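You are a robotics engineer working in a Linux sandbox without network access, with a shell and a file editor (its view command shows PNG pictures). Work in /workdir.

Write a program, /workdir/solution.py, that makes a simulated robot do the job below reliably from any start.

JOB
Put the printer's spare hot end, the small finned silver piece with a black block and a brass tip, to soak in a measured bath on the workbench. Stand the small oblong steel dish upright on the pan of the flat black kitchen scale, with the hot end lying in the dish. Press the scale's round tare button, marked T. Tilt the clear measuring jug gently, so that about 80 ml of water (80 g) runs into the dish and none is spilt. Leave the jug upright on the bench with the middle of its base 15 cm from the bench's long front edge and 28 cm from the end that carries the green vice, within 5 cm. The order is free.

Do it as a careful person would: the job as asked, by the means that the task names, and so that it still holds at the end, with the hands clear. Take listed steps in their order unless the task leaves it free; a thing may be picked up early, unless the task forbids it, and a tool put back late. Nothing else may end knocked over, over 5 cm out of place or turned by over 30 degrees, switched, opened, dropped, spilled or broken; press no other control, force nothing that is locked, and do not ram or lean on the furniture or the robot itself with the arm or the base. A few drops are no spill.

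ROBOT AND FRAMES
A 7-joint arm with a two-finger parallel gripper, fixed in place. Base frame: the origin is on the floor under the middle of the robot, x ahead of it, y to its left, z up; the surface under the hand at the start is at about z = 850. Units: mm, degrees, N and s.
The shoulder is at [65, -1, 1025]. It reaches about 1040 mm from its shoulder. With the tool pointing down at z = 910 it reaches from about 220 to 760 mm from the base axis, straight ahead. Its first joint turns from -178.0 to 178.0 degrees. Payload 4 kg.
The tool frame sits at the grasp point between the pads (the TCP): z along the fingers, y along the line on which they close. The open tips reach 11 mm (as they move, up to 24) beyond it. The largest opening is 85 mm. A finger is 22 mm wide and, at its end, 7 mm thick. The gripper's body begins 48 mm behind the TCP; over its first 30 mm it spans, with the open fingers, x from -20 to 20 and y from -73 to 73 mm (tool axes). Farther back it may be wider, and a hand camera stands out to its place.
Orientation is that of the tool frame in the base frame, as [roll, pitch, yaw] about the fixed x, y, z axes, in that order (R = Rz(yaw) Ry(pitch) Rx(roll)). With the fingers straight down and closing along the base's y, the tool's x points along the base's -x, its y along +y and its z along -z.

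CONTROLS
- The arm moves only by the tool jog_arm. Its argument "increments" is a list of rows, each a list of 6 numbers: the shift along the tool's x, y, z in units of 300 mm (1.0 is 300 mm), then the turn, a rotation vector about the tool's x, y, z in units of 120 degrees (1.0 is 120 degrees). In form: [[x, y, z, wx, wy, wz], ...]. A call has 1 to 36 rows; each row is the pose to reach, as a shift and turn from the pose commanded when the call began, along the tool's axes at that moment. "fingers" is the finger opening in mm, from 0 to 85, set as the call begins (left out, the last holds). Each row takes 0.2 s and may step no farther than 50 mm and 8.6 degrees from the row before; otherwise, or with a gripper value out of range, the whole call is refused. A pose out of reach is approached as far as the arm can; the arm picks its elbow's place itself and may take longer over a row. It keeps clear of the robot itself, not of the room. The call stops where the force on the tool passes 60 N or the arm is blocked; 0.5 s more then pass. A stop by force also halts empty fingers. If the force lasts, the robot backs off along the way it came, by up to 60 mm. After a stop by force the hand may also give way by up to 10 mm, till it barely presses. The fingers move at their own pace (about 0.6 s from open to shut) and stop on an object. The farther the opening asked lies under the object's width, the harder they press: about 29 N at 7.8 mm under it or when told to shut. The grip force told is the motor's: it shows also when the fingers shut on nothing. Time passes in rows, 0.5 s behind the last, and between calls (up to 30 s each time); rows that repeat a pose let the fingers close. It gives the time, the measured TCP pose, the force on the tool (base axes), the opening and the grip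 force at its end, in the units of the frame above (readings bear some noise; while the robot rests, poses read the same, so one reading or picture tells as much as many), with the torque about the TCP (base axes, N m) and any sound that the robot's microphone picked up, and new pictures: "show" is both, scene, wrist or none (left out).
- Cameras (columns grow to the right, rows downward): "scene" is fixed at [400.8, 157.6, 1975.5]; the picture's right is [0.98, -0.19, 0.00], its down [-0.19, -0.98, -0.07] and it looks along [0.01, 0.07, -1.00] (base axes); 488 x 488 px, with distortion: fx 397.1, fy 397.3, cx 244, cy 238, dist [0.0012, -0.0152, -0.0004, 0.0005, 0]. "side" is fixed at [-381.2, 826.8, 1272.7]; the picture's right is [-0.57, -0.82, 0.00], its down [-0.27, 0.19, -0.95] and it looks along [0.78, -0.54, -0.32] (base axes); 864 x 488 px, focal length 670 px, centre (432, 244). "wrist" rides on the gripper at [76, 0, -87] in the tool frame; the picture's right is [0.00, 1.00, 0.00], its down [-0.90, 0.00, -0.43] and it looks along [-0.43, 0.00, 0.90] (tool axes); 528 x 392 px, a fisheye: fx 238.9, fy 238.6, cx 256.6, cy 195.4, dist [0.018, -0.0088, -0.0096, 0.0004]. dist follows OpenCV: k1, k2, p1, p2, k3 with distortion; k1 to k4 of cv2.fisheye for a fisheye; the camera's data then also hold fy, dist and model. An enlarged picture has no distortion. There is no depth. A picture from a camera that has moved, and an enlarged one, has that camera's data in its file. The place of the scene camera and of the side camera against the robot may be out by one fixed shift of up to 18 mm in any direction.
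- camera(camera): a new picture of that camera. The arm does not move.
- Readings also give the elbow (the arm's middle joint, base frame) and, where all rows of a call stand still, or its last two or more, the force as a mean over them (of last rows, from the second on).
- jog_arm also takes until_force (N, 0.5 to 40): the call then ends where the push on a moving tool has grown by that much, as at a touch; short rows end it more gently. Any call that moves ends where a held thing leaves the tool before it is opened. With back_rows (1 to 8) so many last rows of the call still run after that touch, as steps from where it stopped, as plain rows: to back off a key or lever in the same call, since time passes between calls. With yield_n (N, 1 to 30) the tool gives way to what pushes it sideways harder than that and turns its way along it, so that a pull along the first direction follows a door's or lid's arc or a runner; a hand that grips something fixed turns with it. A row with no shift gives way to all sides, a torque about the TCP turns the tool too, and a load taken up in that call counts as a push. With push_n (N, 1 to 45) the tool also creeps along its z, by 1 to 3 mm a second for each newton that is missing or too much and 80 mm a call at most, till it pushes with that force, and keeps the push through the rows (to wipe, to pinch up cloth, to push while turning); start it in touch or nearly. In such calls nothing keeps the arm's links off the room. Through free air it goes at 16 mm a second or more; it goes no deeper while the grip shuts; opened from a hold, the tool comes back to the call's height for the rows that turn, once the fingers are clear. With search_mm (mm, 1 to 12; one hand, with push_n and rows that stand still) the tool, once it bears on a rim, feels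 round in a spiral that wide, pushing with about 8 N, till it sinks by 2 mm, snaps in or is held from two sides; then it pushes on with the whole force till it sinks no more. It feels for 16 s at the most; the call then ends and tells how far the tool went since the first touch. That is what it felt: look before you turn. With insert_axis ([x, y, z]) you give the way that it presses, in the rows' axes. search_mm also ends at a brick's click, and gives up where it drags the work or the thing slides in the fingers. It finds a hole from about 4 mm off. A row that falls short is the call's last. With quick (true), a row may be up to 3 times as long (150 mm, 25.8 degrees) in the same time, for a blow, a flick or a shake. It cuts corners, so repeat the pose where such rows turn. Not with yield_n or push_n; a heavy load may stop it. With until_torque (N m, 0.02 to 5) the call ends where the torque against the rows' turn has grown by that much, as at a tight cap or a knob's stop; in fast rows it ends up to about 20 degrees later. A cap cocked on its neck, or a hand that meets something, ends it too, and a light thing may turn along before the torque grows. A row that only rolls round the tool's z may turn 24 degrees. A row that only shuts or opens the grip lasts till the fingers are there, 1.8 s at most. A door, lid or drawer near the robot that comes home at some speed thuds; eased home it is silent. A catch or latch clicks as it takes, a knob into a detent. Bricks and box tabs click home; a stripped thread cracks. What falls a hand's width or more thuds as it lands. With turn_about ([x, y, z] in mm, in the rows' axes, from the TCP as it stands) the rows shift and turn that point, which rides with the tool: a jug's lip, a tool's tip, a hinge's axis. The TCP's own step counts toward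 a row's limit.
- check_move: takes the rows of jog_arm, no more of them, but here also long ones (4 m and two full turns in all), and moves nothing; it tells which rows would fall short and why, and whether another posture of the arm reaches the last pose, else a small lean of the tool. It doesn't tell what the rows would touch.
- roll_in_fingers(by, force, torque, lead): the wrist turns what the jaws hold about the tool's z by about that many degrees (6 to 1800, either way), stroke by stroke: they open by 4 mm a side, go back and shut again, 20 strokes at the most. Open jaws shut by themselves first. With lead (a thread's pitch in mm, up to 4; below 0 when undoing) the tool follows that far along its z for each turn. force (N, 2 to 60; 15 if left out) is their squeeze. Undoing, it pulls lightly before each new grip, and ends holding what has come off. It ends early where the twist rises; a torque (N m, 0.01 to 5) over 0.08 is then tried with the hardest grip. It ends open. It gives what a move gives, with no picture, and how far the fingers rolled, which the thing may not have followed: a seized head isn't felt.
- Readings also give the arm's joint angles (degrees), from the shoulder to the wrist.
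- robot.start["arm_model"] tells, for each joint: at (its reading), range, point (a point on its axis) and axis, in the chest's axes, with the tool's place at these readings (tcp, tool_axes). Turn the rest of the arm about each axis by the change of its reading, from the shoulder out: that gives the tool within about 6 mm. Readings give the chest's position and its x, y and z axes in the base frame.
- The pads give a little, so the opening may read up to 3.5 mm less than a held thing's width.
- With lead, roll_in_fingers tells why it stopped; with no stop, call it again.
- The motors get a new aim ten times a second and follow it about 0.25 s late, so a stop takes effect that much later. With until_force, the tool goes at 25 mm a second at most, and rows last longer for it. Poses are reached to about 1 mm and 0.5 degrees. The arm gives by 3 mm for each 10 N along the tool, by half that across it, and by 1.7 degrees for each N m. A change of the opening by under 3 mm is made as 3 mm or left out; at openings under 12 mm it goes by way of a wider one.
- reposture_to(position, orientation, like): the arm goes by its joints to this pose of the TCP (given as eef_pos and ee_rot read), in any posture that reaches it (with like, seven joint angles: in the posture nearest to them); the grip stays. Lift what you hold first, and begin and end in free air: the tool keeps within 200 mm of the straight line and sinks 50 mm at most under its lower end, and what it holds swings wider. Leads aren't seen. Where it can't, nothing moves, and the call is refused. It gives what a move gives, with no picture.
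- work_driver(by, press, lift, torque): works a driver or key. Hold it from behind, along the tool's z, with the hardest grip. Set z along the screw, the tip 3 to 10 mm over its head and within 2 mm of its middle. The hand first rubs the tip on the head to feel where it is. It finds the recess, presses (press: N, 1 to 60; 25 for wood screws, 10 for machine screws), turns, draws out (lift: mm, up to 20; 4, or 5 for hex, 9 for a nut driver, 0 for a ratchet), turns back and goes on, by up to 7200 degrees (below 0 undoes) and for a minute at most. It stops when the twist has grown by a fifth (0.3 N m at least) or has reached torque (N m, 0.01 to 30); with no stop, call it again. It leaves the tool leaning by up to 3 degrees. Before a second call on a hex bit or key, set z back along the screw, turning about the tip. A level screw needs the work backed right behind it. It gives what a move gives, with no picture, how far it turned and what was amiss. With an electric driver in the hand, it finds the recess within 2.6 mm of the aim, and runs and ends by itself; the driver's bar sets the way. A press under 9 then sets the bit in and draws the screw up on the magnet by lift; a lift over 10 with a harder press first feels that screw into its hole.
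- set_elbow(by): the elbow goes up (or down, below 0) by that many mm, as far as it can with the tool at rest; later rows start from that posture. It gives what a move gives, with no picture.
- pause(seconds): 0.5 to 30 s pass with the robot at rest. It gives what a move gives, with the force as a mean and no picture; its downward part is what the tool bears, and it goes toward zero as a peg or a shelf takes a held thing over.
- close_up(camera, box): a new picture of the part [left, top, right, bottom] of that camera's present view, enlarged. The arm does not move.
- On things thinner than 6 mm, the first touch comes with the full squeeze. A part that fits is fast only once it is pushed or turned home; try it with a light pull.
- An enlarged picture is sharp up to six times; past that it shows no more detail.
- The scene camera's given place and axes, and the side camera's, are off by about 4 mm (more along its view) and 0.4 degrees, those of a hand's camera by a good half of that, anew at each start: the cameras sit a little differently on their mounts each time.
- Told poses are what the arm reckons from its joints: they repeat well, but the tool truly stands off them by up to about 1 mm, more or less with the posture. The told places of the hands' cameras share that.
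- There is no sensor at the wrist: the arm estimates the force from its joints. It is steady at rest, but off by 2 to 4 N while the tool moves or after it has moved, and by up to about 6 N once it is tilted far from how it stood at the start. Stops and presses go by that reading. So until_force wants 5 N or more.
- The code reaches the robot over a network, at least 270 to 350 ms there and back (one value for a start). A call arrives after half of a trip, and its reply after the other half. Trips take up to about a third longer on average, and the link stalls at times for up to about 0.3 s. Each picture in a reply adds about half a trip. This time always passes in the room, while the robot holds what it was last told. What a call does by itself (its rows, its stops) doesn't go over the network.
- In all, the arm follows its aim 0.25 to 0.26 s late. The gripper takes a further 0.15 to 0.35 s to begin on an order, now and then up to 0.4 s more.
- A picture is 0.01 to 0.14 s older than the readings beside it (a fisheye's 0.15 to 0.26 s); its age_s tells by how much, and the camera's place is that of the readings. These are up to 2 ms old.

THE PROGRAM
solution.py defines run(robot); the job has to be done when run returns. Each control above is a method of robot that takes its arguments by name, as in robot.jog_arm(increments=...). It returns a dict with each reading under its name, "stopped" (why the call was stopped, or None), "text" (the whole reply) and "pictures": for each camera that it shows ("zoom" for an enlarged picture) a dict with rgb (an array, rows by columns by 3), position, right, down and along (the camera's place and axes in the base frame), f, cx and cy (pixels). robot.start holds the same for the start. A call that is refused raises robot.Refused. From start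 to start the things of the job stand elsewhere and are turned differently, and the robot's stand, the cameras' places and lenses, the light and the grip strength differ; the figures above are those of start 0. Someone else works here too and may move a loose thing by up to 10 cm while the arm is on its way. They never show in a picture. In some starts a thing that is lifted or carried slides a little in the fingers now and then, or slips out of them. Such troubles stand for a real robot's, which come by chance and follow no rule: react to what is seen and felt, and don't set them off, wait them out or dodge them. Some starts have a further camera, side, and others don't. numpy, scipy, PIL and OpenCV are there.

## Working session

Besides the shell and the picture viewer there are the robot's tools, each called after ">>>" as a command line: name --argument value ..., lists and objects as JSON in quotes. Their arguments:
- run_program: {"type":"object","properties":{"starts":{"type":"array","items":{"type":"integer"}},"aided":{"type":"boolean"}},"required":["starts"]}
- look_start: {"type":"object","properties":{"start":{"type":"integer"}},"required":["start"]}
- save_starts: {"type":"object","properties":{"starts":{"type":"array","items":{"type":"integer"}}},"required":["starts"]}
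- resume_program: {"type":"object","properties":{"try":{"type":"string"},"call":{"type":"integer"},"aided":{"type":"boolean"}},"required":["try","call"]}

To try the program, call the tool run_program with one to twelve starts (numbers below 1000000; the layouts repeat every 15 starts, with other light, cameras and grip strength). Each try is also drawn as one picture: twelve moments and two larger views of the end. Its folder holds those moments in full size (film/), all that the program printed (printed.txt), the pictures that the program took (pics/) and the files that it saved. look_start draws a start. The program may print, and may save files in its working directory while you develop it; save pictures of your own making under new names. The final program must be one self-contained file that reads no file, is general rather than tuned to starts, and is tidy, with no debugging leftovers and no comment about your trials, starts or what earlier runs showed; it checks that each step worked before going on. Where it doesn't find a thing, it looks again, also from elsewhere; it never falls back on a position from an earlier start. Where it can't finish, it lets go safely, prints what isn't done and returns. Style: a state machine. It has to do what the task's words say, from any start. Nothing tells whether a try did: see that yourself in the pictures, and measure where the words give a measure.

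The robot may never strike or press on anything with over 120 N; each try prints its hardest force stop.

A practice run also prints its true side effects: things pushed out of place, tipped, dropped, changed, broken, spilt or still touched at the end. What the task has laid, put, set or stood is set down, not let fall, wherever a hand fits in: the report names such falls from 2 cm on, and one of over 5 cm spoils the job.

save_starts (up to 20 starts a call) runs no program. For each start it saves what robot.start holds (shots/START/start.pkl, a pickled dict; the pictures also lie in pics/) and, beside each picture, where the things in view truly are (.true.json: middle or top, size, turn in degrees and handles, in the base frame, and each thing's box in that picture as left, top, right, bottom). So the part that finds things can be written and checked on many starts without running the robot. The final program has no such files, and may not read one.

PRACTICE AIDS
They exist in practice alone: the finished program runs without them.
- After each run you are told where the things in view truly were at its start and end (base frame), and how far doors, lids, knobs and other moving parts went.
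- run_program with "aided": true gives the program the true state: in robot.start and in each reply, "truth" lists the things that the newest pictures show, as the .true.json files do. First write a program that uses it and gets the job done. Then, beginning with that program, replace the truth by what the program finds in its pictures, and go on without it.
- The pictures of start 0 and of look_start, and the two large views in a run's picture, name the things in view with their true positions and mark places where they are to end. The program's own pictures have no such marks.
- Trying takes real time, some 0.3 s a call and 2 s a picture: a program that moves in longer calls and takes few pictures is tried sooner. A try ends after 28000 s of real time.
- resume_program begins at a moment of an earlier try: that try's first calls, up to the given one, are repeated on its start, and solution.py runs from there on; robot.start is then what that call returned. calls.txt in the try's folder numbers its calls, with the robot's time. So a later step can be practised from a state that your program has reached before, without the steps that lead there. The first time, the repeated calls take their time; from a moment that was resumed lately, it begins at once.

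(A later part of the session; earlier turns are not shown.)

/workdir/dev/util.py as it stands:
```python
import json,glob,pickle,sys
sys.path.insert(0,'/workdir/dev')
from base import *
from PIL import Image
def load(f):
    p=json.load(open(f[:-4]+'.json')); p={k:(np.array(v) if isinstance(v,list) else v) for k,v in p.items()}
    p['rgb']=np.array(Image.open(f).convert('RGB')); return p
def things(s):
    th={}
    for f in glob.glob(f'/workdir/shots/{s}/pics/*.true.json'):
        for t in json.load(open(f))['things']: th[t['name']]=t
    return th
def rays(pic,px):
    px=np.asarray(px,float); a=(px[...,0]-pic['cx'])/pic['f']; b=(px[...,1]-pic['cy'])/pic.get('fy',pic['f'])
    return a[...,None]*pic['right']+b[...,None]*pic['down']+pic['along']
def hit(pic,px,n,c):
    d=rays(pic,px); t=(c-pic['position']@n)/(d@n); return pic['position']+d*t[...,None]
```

```bash
cd /workdir; for s in 0 2 4 8 12; do echo "== $s"; tail -12 runs/018_start$s/calls.txt | cut -c1-260; done; cat dev/lg.py; cat dev/p_ocr.py | cut -c1-200
```

```text
== 0
77 141.7 s jog_arm
78 142.0 s camera
79 143.2 s jog_arm
80 145.8 s jog_arm
81 148.0 s jog_arm
82 148.3 s camera
83 148.8 s close_up
84 151.8 s jog_arm
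85 152.1 s camera
86 152.6 s close_up
87 157.3 s jog_arm
88 159.6 s jog_arm
== 2
40 71.7 s camera
41 72.2 s close_up
42 73.9 s jog_arm
43 75.4 s jog_arm
44 77.2 s jog_arm
45 77.5 s camera
46 78.7 s jog_arm
47 80.8 s jog_arm
48 83.0 s jog_arm
49 84.6 s jog_arm
50 85.0 s camera
51 87.1 s jog_arm
== 4
64 118.4 s camera
65 118.8 s close_up
66 123.2 s jog_arm
67 125.0 s jog_arm
68 127.6 s jog_arm
69 128.9 s jog_arm
70 129.1 s camera
71 131.1 s jog_arm
72 135.6 s jog_arm
73 135.9 s camera
74 136.3 s close_up
75 139.7 s jog_arm
== 8
69 125.2 s close_up
70 129.8 s jog_arm
71 131.5 s jog_arm
72 134.1 s jog_arm
73 135.3 s jog_arm
74 135.7 s camera
75 137.7 s jog_arm
76 142.2 s jog_arm
77 143.4 s set_elbow
78 143.8 s camera
79 144.3 s close_up
80 149.0 s jog_arm
== 12
40 76.9 s jog_arm
41 77.3 s camera
42 77.8 s close_up
43 79.5 s jog_arm
44 83.1 s jog_arm
45 85.1 s set_elbow
46 86.9 s jog_arm
47 87.3 s camera
48 88.5 s jog_arm
49 90.6 s jog_arm
50 93.0 s jog_arm
51 94.2 s jog_arm
from util import *
def log(run):
    L=pickle.load(open(f'/workdir/runs/{run}/log.pkl' if not run.startswith('/') else run,'rb'))
    for e in L:
        p=e['pic']; p['rgb']=cv2.imdecode(p.pop('png'),1)
        for k in ('position','right','down','along'): p[k]=np.array(p[k],float)
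    return L
def sheet(ims,out,cols,cell,labels=None):
    ims=[cv2.resize(np.dstack([i]*3) if i.ndim==2 else i,(cell,int(i.shape[0]*cell/i.shape[1])),interpolation=cv2.INTER_AREA if i.shape[1]>cell else cv2.INTER_LINEAR) for i in ims]
    h=max(i.shape[0] for i in ims); S=np.zeros((h*((len(ims)+cols-1)//cols),cell*cols,3),np.uint8)
    for k,i in enumerate(ims):
        i=np.ascontiguousarray(np.clip(i,0,255).astype(np.uint8))
        if labels: cv2.putText(i,str(labels[k]),(3,12),0,.42,(255,0,255),1,cv2.LINE_AA)
        S[h*(k//cols):h*(k//cols)+i.shape[0],cell*(k%cols):cell*(k%cols+1)]=i
    cv2.imwrite('/workdir/dev/'+out,S[...,::-1])
if __name__=='__main__':
    import re
    L=[e for r in sys.argv[4:] for e in log(r) if re.search(sys.argv[1],e['tag']+' '+e['cam'])]
    sheet([e['pic']['rgb'] for e in L],'m0.png',int(sys.argv[2]),int(sys.argv[3]),[e['tag'] for e in L])


# ------------------------------------------------------------- the display

def plane_view(pic, pose, half_x, half_y, scale, image=None):
    """The picture laid onto the x-y plane of a pose, 'scale' pixels to the mm, y upward."""
    origin, axes = pose
    xs = (np.arange(int(2 * half_x * scale)) + 0.5) / scale - half_x
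    ys = half_y - (np.arange(int(2 * half_y * scale)) + 0.5) / scale
    px = project(pic, origin + xs[None, :, None] * axes[:, 0] + ys[:, None, None] * axes[:, 1])
    return cv2.remap(pic["rgb"] if image is None else image, px.astype(np.float32), None, cv2.INTER_LINEAR)


# The display's letters, 12 x 15 mm: one hexadecimal number for each row of dots.
LETTERS = {
    "0": "0f0 3f8 39c 70e 70e 70e 70e 70e 70e 70e 70e 30c 39c 1f8 0f0",
    "1": "070 1f0 3f0 370 070 070 070 070 070 070 070 070 070 3fe 3fe",
    "2": "1f8 3fc 79c 70e 00e 01c 01c 038 0f0 1e0 3c0 780 7fc 7fe 7fe",
    "3": "1f0 3fc 79e 70e 00e 01c 078 0f8 03c 00e 00e 70e 79e 3fc 0f0",
    "4": "03c 03c 07c 0fc 0dc 19c 39c 31c 61c 61c fff 7fe 01c 01c 018",
    "5": "3fc 3fe 380 300 700 778 7fc 79e 00e 00e 00e 70e 79e 3fc 0f0",
    "6": "0f8 1fc 39c 700 700 730 7fc 7be 70e 70e 70e 70e 3dc 1fc 0f0",
    "7": "7fe 7fe 7fe 00c 01c 018 038 070 070 0e0 0e0 0e0 0c0 1c0 1c0",
    "8": "1f8 3fc 79e 70e 70e 30c 1f8 1f8 38e 70e 70e 70e 70e 3fc 0f8",
    "9": "1f0 3fc 79c 70e 70e 70e 70e 79e 3fe 0ce 00e 30c 79c 3f8 1f0",
    "g": "3e6 39e 70e 70e 70e 70e 70e 70e 71e 3fe 1ee 00e 30e 39c 1f8",
}


def letter_image(rows):
    dots = np.float32([[int(bit) for bit in format(int(row, 16), "012b")] for row in rows.split()])
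    return cv2.GaussianBlur(np.kron(np.pad(1 - dots, 1, constant_values=1), np.ones((2, 2), np.float32)), (0, 0), 1.3)


LETTER_IMAGES = {letter: letter_image(rows) for letter, rows in LETTERS.items()}


def read_display(pic, pose, slack=10):
    """The grams shown by the display near this pose and its true middle, or None if unreadable."""
    half_x, half_y = 42 + slack, 16 + slack
    view = plane_view(pic, pose, half_x, half_y, 4)[..., 1].astype(np.float32)
    grey = cv2.GaussianBlur(cv2.resize(view, None, fx=0.5, fy=0.5, interpolation=cv2.INTER_AREA), (0, 0), 0.7)
    grey[::2] += 1      # a perfectly even patch would match anything
    match = {letter: cv2.matchTemplate(grey, image, cv2.TM_CCOEFF_NORMED) for letter, image in LETTER_IMAGES.items()}
    _, best, _, (col, row) = cv2.minMaxLoc(match["g"][10:-2, 64:])
    if best < 0.72:
        return None
    col, row = col + 64, row + 10
    ink, paper = np.percentile(grey[row:row + 34, col:col + 28], [5, 95])
    digits, left, top = "", col - 36, row - 8
    while len(digits) < 3:
        if left < 3:
            return None
        darkest, brightest = np.percentile(grey[top + 5:top + 30, left + 14:left + 23], [3, 97])
        if digits and brightest - darkest < 0.3 * (paper - ink) and darkest > (ink + paper) / 2:
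            break
        near = np.array([match[d][top - 2:top + 3, left - 3:left + 4] for d in "0123456789"])
        second, first = np.sort(near.max(axis=(1, 2)))[-2:]
        if first < 0.75 or first - second < 0.025:
            return None
        digit, _, shift = np.unravel_index(near.argmax(), near.shape)
        digits, left = str(digit) + digits, left + shift - 3 - 23
    x, y = (col + 14) / 2 - half_x - 1.5 - 5.9 * len(digits), half_y - (row + 17) / 2 + 1.9
    return int(digits), pose[0] + pose[1] @ [x, y, 0]
```

View /workdir/runs/018_start0/film.png

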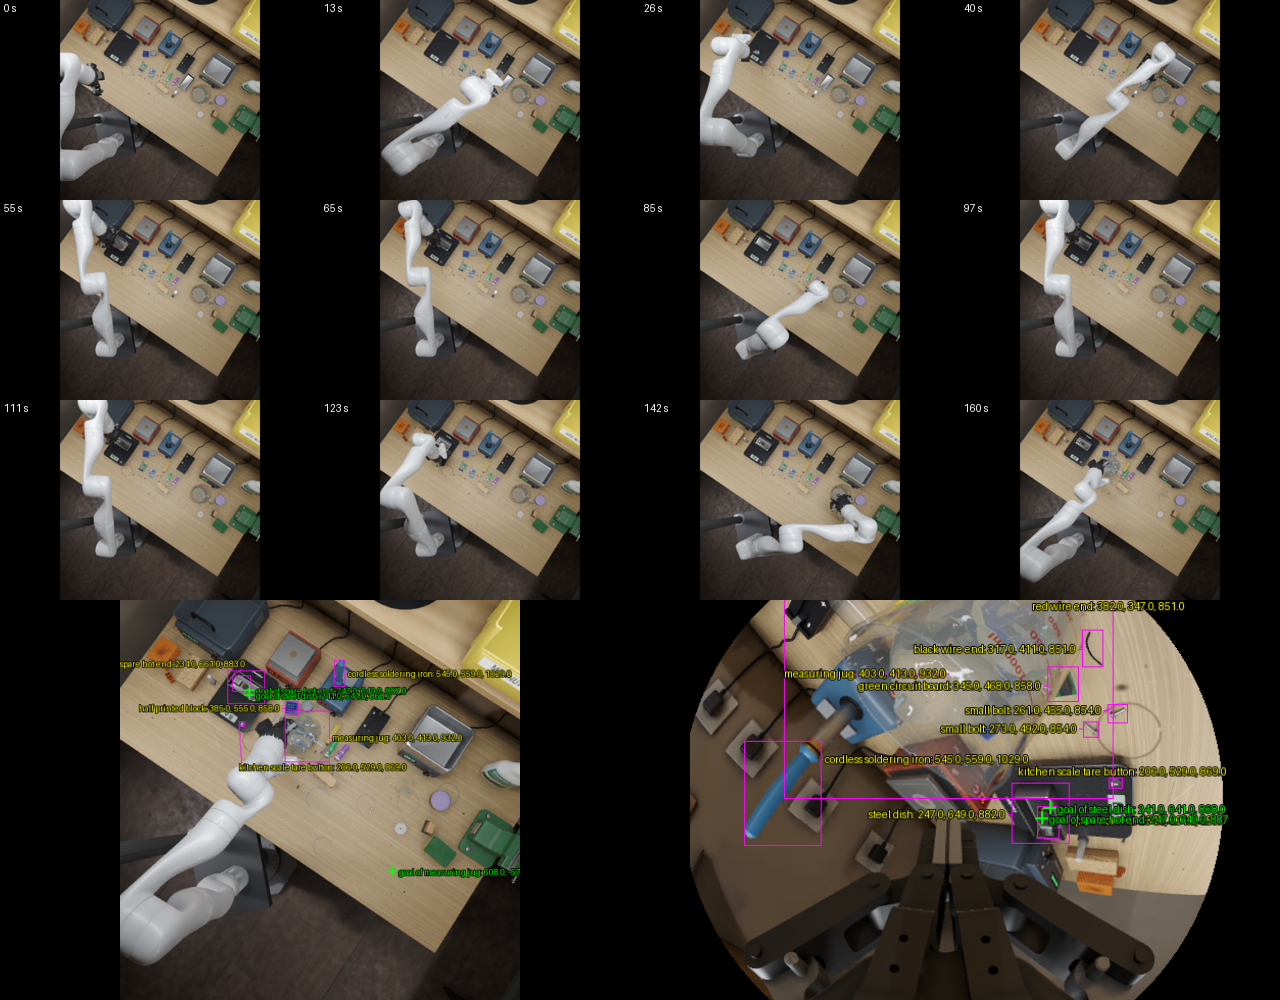

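```bash
cd /workdir; for s in 1 14; do echo "=== $s"; grep -A30 "^press" runs/018_start$s/out.txt | cut -c1-200; done; cd dev; python lg.py '^(pre|grip|held) jug wrist' 3 528 018_start0 018_start1; cat ../runs/018_start0/printed.txt | head -30
```

```text
=== 1
press t 121.8 p [170.5, 564.1, 892.7] F [-0.5, -4.1, 5.3] M [0.1, -0.04, 0.11] gap 0.0 11.3 q [ 90.  44.  22.  72. -17.  67. -67.] None
     measuring jug [650.0, 226.0, 922.0] -45.0 0
pre t 140.7 p [587.4, 217.0, 1035.3] F [1.9, -1.4, 1.6] M [0.12, 0.08, -0.02] gap 30.1 0.1 q [ 20.  40.  30.  64. -49.  93. -60.] None
jug t 146.9 p [588.1, 216.7, 980.3] F [2.8, -1.9, 2.2] M [0.02, 0.14, 0.03] gap 6.3 21.0 q [ 20.  42.  29.  70. -49.  86. -55.] None
     grip jug rpy [  0.     0.1  -43.98] in hand: turn [0.46 0.11 0.91] lip off [-0.09  0.9   1.78] gap 6.3
lift t 150.6 p [588.5, 216.0, 1040.2] F [0.1, -3.4, -6.8] M [0.07, 0.51, -0.31] gap 7.7 20.8 q [ 19.  39.  28.  63. -48.  93. -61.] None
     held jug rpy [ -2.26   2.14 -45.49] in hand: turn [-2.25  1.92 -0.64] lip off [ 1.75  2.12 -0.73] gap 7.7
at pan t 159.9 p [209.7, 616.4, 1040.1] F [0.5, -3.1, -7.3] M [0.08, 0.42, -0.08] gap 8.0 20.4 q [  81.   27.   19.   82.  -34.   49. -116.] None
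     held jug rpy [  0.79   0.77 -45.95] in hand: turn [-1.41  2.65 -1.36] lip off [ 2.82  1.35 -0.79] gap 8.0
30 t 164.9 p [207.8, 617.6, 1019.4] F [-1.3, -2.2, -9.0] M [0.44, 0.39, 0.09] gap 7.7 19.9 q [  98.   40.   32.   60.   -8.   71. -135.] None
     tilt jug rpy [ -1.24 -29.8  -39.79] in hand: turn [0.02 3.08 3.08] lip off [-1.11 -2.02  3.47] gap 7.7
     held jug rpy [  0.88   2.06 -44.27] in hand: turn [-0.66  4.46 -0.78] lip off [3.81 0.74 1.23] gap 8.0
down t 184.6 p [519.8, -38.5, 985.7] F [1.4, -2.8, -7.1] M [0.07, 0.46, 0.1] gap 7.3 20.6 q [  1.  36.  39.  81. -42.  93. -25.] stopped in row 8: the force on the tool changed by as much as was asked
     measuring jug [583.0, -31.0, 922.0] -45.0 0
[573.06 -21.05 850.  ]
=== 14
press t 126.0 p [206.3, 529.6, 891.9] F [1.1, 0.8, 4.8] M [-0.16, 0.13, -0.02] gap 0.0 14.1 q [ 80.  40.   9.  78.  -7.  62. -69.] None
     measuring jug [686.0, 191.0, 922.0] -45.0 0
pre t 142.8 p [623.6, 181.5, 1035.3] F [1.2, 0.4, 1.2] M [-0.31, 0.11, 0.21] gap 30.0 0.1 q [ 10.  44.  20.  54. -44.  95. -63.] None
jug t 149.6 p [624.3, 181.2, 980.7] F [1.1, 0.8, 0.9] M [-0.54, 0.29, -0.03] gap 6.4 23.8 q [ 10.  46.  19.  60. -44.  89. -58.] None
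     grip jug rpy [  0.     0.12 -44.31] in hand: turn [ 0.58 -0.03  0.58] lip off [0.1  0.9  1.37] gap 6.4
lift t 153.5 p [624.5, 180.9, 1039.9] F [1.4, 0.7, -6.9] M [-0.43, 0.51, 0.09] gap 6.4 23.7 q [  9.  44.  19.  52. -44.  96. -64.] None
     held jug rpy [ -0.     0.7  -44.32] in hand: turn [0.23 0.37 0.52] lip off [-0.24  1.82  1.59] gap 6.4
at pan t 163.4 p [242.7, 580.1, 1039.1] F [2.3, -0.4, -7.4] M [-0.41, 0.66, 0.2] gap 6.4 23.6 q [  70.   25.   11.   85.  -33.   50. -113.] None
     held jug rpy [ -0.95   0.01 -45.06] in hand: turn [-0.77  0.46  0.6 ] lip off [0.47 2.42 1.97] gap 6.4
30 t 168.4 p [242.7, 579.8, 1016.0] F [-1.2, -0.7, -6.4] M [-0.13, 0.42, 0.11] gap 6.4 23.9 q [  91.   33.   24.   71.   -4.   64. -136.] None
     tilt jug rpy [ -2.92 -29.85 -44.85] in hand: turn [-3.65  0.32  0.55] lip off [0.73 5.83 1.59] gap 6.4
     held jug rpy [  1.95   0.01 -44.87] in hand: turn [1.07 0.58 0.91] lip off [ 0.55 -0.6   1.4 ] gap 6.4
down t 189.5 p [554.5, -75.4, 981.3] F [1.0, 0.2, -5.3] M [-0.22, 0.39, 0.06] gap 6.4 23.5 q [ -9.  43.  30.  66. -40. 100. -31.] stopped in row 10: the force on the tool changed by as much as was ask
     measuring jug [617.0, -65.0, 922.0] -45.0 0
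[608.06 -56.05 850.  ]
```

View /workdir/dev/m0.png

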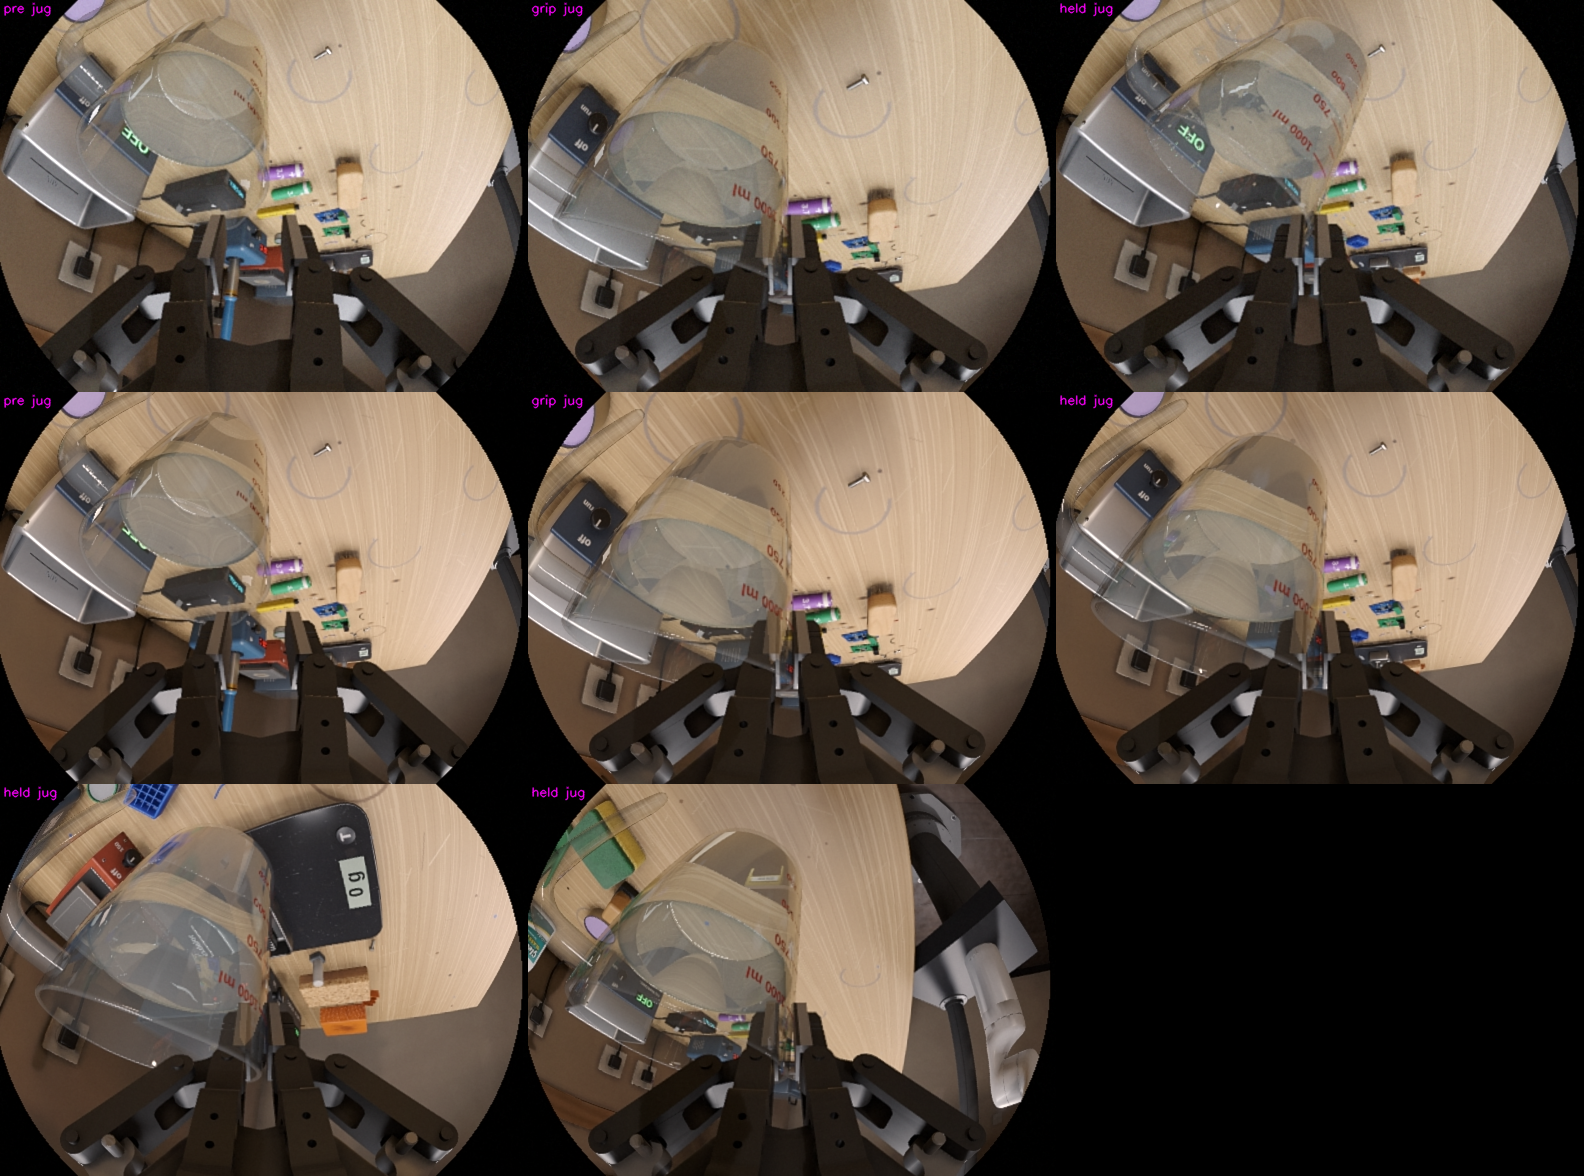

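```bash
cd /workdir/dev; for f in e2 e3 e4 e5 e6 e7 e8 e9 e10 e11; do echo "##### $f"; head -c 1100 $f.py | tail -c 1000; echo; done; ls ../runs
```

```text
##### e2
def run(robot):
    a=Arm(robot); T=truth(robot.start)
    P=robot.start['pictures']
    jug=np.array(T['measuring jug']['centre'])
    d=np.linalg.norm(P['side']['position']-jug)
    c=project(P['side'],jug); h=P['side']['f']*105/d
    robot.close_up(camera='side',box=[int(c[0]-h*1.77),int(c[1]-h),int(c[0]+h*1.77),int(c[1]+h)])
    a.zoom('scene',P['scene'],jug,45)

##### e3
e:
        r=a.r.camera(camera='side'); t=truth(r).get('measuring jug')
    print('  JUG',tag,t); return t
def repost(a,K,p,R,like):
    q,e=K.ik(p,R,like,pref=np.array(like,float)); print('ik',q,e)
    a.last=a.r.reposture_to(position=[float(x) for x in p],orientation=[float(x) for x in Rot.from_matrix(R).as_euler('xyz',degrees=True)],like=[float(x) for x in q]); a.p,a.R=np.array(p),R
    a.say('repost'); print(a.last['text'])
def run(robot):
    a=Arm(robot); K=Kin(robot.start); T=truth(robot.start)
    t=T['measuring jug']
    first=True
    for pitch,zg in [(25,958),(5,950),(45,950)]:
        h=np.array(t['handles'][0]); h[2]=zg; h=h+U
        z=V*np.cos(np.radians(pitch))-Z*np.sin(np.radians(pitch)); R=frame(z,Z)
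        if first: repost(a,K,h-100*z+60*Z,R,[-15,45,-16,107,64,-45,-22]); first=False
        a.go(h-70*z,R,fingers=36,show='wrist'); a.say('pre')
        a.go(h-4*z,R,step=15,show='wrist'); a.say('in')
        a.follow([(a.p,a.R)]*5,fingers=0,show='wrist'); a.say('grip')
##### e4
.get('measuring jug')
        if t: break
    print('  JUG',tag,t and [t[k] for k in ('centre','yaw','tilt','handles')]); return t
def repost(a,K,p,R,like):
    q,e=K.ik(p,R,like,pref=np.array(like,float)); print('ik',q,e)
    a.last=a.r.reposture_to(position=[float(x) for x in p],orientation=[float(x) for x in Rot.from_matrix(R).as_euler('xyz',degrees=True)],like=[float(x) for x in q]); a.p,a.R=np.array(p),R
    a.say('repost')
def run(robot):
    a=Arm(robot); K=Kin(robot.start); T=truth(robot.start)
    t=T['measuring jug']
    first=True
    for az,lean,depth in [(35,20,12),(60,10,14),(90,0,16)]:
        print('=====',az,lean,depth)
        e=rot(Z,t['yaw'])@[1,0,0]; ax=np.array(t['centre'])-13.5*e; ax[2]=850
        n=rot(Z,-az)@e; tg=np.cross(Z,n)
        up=Z*np.cos(.06)+n*np.sin(.06)
        h=ax+n*(58.5-depth*.06)+Z*(145-depth)
        z=-up*np.cos(np.radians(lean))+tg*np.sin(np.radians(lean)); R=frame(z,tg)
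        if first: repost(a,K,h-100*z,R,[10,45,0,50,0,70,0]); first=Fa
##### e5
st=a.r.reposture_to(position=[float(x) for x in p],orientation=[float(x) for x in Rot.from_matrix(R).as_euler('xyz',degrees=True)],like=[float(x) for x in q]); a.p,a.R=np.array(p),R
    a.say('repost')
def hold(a,n=5,**kw): return a.follow([(a.p,a.R)]*n,**kw)
def run(robot):
    a=Arm(robot); K=Kin(robot.start); T=truth(robot.start); SC=robot.start['pictures']['scene']
    pan=np.array(T['kitchen scale pan']['top']); btn=np.array(T['kitchen scale tare button']['handles'][0]); disp=btn-55*U
    def read(tag):
        r=a.zoom('scene',SC,disp,40); print('  zoom',tag)
    d=T['steel dish']; e=rot(Z,d['yaw'])@[1,0,0]; 
    if e@U<0: e=-e
    w=np.cross(Z,e); g=np.array(d['centre'])-29*w; g[2]=850+6+24
    R=frame(-Z,e)
    repost(a,K,np.r_[g[:2],1050],R,[10,45,0,50,0,70,0])
    a.go(g+60*Z,R,fingers=24,show='wrist'); a.go(g,step=15); hold(a,fingers=0,show='wrist'); a.say('dish')
    a.go(g+120*Z); R=frame(-Z,U); g=pan-29*V+30*Z
    a.go(g+100*Z,R,show='wrist'); a.say('over pan')
    a.go(g
##### e6
st(robot.start)); T=truth(robot.start)
    t=T['measuring jug']; print(t)
    pan=np.array([198,660,868.]); disp=np.array([171,564,868.])-55*U
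    e=rot(Z,t['yaw'])@[1,0,0]; ax=np.array(t['centre'])-13.5*e; ax[2]-=72.5
    lip=ax-73*e+143*Z; off=a.p-lip; R=a.R
    SC=robot.camera(camera='scene')['pictures']['scene']; SD=robot.camera(camera='side')['pictures']['side']
    psi=20; Y=rot(Z,-45+psi-t['yaw']); e2=Y@e
    def pose(th):
        Q=rot(np.cross(Z,e2),-th)@Y; c,s=np.cos(np.radians(th)),np.sin(np.radians(th))
        L=pan+15*e2; L[2]=885+143*c-22*s+max(0,25-th)*2
        return L+Q@off,Q@R
    a.go(*pose(0),step=20,turn=3)
    a.follow([pose(t) for t in np.arange(1,48,1.)]); a.say('32')
    th=47
    def look(tag):
        c=project(SD,pan+30*Z-40*V); r=robot.close_up(camera='side',box=[int(c[0]-72),int(c[1]-50),int(c[0]+72),int(c[1]+31)])
        t=truth(r).get('measuring jug'); print(tag,a.last['time'],t and (t["centre"],t["tilt"],t["yaw"]))
    while th<58:
        a.follow([
##### e7
to(position=[float(x) for x in p],orientation=[float(x) for x in Rot.from_matrix(R).as_euler('xyz',degrees=True)],like=[float(x) for x in q]); a.p,a.R=np.array(p),R
def hold(a,n=5,**kw): return a.follow([(a.p,a.R)]*n,**kw)
def tr(a,n):
    t=truth(a.last).get(n); print('   ',n,t and [t[k] for k in ('centre','yaw','tilt')]); return t
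def run(robot):
    a=Arm(robot); K=Kin(robot.start); T=truth(robot.start)
    pan=np.array(T['kitchen scale pan']['top']); btn=np.array(T['kitchen scale tare button']['handles'][0]); disp=btn-55*U
    E=rot(Z,15)@U; W=np.cross(Z,E)
    d=T['steel dish']; e=rot(Z,d['yaw'])@[1,0,0]
    if e@V>0: e=-e
    w=np.cross(Z,e); g=np.array(d['centre'])-28*w+25*e; g[2]=850+10+24
    R=frame(-Z,e)
    repost(a,K,np.r_[g[:2],1050],R,[10,45,0,50,0,70,-120])
    a.go(g+60*Z,R,fingers=22,show='wrist'); a.go(g,step=15); hold(a,fingers=0,show='wrist'); a.say('dish'); tr(a,'steel dish')
    a.go(g+80*Z); R=frame(-Z,E); g=pan-28*W+25*E+34*Z
    a.go(g+60*Z,R,show='wrist'); a.
##### e8
to(position=[float(x) for x in p],orientation=[float(x) for x in Rot.from_matrix(R).as_euler('xyz',degrees=True)],like=[float(x) for x in q]); a.p,a.R=np.array(p),R
def hold(a,n=5,**kw): return a.follow([(a.p,a.R)]*n,**kw)
def run(robot):
    a=Arm(robot); K=Kin(robot.start); T=truth(robot.start); SD=robot.start['pictures']['side']
    p=np.array([450,50,1100.]); d=p-SD['position']; d[2]=0; d/=np.linalg.norm(d)
    p[2]=1030
    repost(a,K,p,frame(-Z,d),[10,45,0,50,0,70,0]); hold(a,fingers=27)
    def z(P,h):
        c=project(SD,P); robot.close_up(camera='side',box=[int(c[0]-h*1.77),max(0,int(c[1]-h)),int(c[0]+h*1.77),int(c[1]+h)]); print(a.last['eef_pos'],a.last['ee_rot'])
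    z(p+5*Z,45); z(p+110*Z,130)
    a.go(p,frame(-Z,np.cross(d,Z))); z(p+110*Z,130)
    t=T['measuring jug']
    for az,tap,depth in [(45,.06,16),(52,.06,16),(60,.06,16),(67,.06,16),(75,.06,16),(82,.06,16),(90,.06,16),(60,.0,16),(75,0.,16),(60,.06,24)]:
        e=rot(Z,t['yaw'])@[1,0,0]; ax=np.array(t['centre'])-13
##### e9
ef inhand(a):
    obs=[]; p0,R0=a.p.copy(),a.R.copy()
    for Q in (np.eye(3),rot(U,10),rot(V,-10),rot(U,-10),rot(V,10)):
        a.go(p0,Q@R0,turn=3); hold(a,3,show='wrist'); t=truth(a.last)['measuring jug']
        obs.append((np.array(a.last['eef_pos']),rpy(a.last['ee_rot']),t)); print(t)
    a.go(p0,R0,turn=3)
    def res(x):
        r=[]
        for p,R,t in obs:
            J=R@R0.T@Rot.from_rotvec(x[:3]).as_matrix()@rot(Z,obs[0][2]['yaw'])
            c=p+R@x[3:]
            r+=list(c-t['centre'])+[np.degrees(np.arccos(J[2,2]))-t['tilt'],np.degrees(np.arctan2(J[1,0],J[0,0]))-t['yaw']]
        return r
    s=least_squares(res,np.r_[.01,.01,0,R0.T@(obs[0][2]['centre']-p0)]); print(np.degrees(s.x[:3]),s.x[3:],np.abs(s.fun).max())
    J=R0.T@Rot.from_rotvec(s.x[:3]).as_matrix()@rot(Z,obs[0][2]['yaw'])
    base=s.x[3:]+J@[-13.5,0,-72.5]
    print('J',J.tolist(),'base',base.tolist())
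    return J,base
def run(robot):
    a=Arm(robot)
    J,base=inhand(a)
    dish=np.array([239,642,868
##### e10
90376956, 0.1520786145001863], [0.5628706615720477, -0.8150861477552305, -0.13715389195711433], [0.04932124729429276, 0.19876244522699776, -0.9788058566093277]]); base=np.array([-20.232844559974318, -38.20746901147936, 134.10683611510598])
def run(robot):
    a=Arm(robot)
    dish=np.array([239,642,868.]); e2=rot(Z,-29)@[1,0,0]
    SD=robot.camera(camera='side')['pictures']['side']
    lip=base+J@[-73,0,143]
    def pose(th):
        Q=rot(np.cross(Z,e2),-th)@rot(Z,-29); c,s=np.cos(np.radians(th)),np.sin(np.radians(th))
        L=dish+10*e2; L[2]=882+143*c-22*s+max(0,25-th)*2
        R=Q@J.T
        return L-R@lip,R
    a.follow([pose(t) for t in np.arange(30,44.1,1.)],show='both'); a.say('44')
    th=44
    def look(tag):
        c=project(SD,dish+40*Z); r=robot.close_up(camera='side',box=[int(c[0]-128),int(c[1]-72),int(c[0]+128),int(c[1]+72)])
        t=truth(r).get('measuring jug'); print(tag,r['time'] if 'time' in r else a.last['time'],t and (t["centre"],t["tilt"],t["yaw"]))
    lo
##### e11
  q=dict(p); q['png']=cv2.imencode('.png',q.pop('rgb'))[1]
        LOG.append(dict(tag=tag,cam=k,pic=q,truth=truth(rep),p=np.array(a.last['eef_pos']),R=rpy(a.last['ee_rot']),gap=a.last['finger_gap']))
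    a.T.update(truth(rep)); return next(iter(rep['pictures'].values()))
def repost(a,K,p,R,like):
    q,e=K.ik(p,R,like,pref=np.array(like,float))
    a.last=a.r.reposture_to(position=[float(x) for x in p],orientation=[float(x) for x in Rot.from_matrix(R).as_euler('xyz',degrees=True)],like=[float(x) for x in q]); a.p,a.R=np.array(p),R
def hold(a,n=5,**kw): return a.follow([(a.p,a.R)]*n,**kw)
def head(p,R):
    az=np.degrees(np.arctan2(p[1],p[0]-65)); return az,(np.degrees(np.arctan2(R[1,0],R[0,0]))-az+180)%360-180
def travel(a,p,R,step=45,turn=8,**kw):
    dy=sum(head(p,R))-sum(head(a.p,a.R)); rv=Rot.from_matrix(a.R.T@rot(Z,-dy)@R).as_rotvec()
    n=int(np.ceil(1.5*max(np.linalg.norm(p-a.p)/step,(abs(dy)+np.degrees(np.linalg.norm(rv)))/turn,.1)))
    t=np.arange(1,n+1)/n; t=t*t*(3-2*t)
  
002_start4
003_start15
003_start2
003_start5
003_start6
003_start8
003_start9
004_start5
005_start5
006_start10
007_start10
008_start10
009_start11
010_start5
011_start5
012_start11
013_start11
014_start0
014_start3
015_start5
016_start5
017_start5
018_start0
018_start1
018_start12
018_start14
018_start2
018_start4
018_start7
018_start8
```

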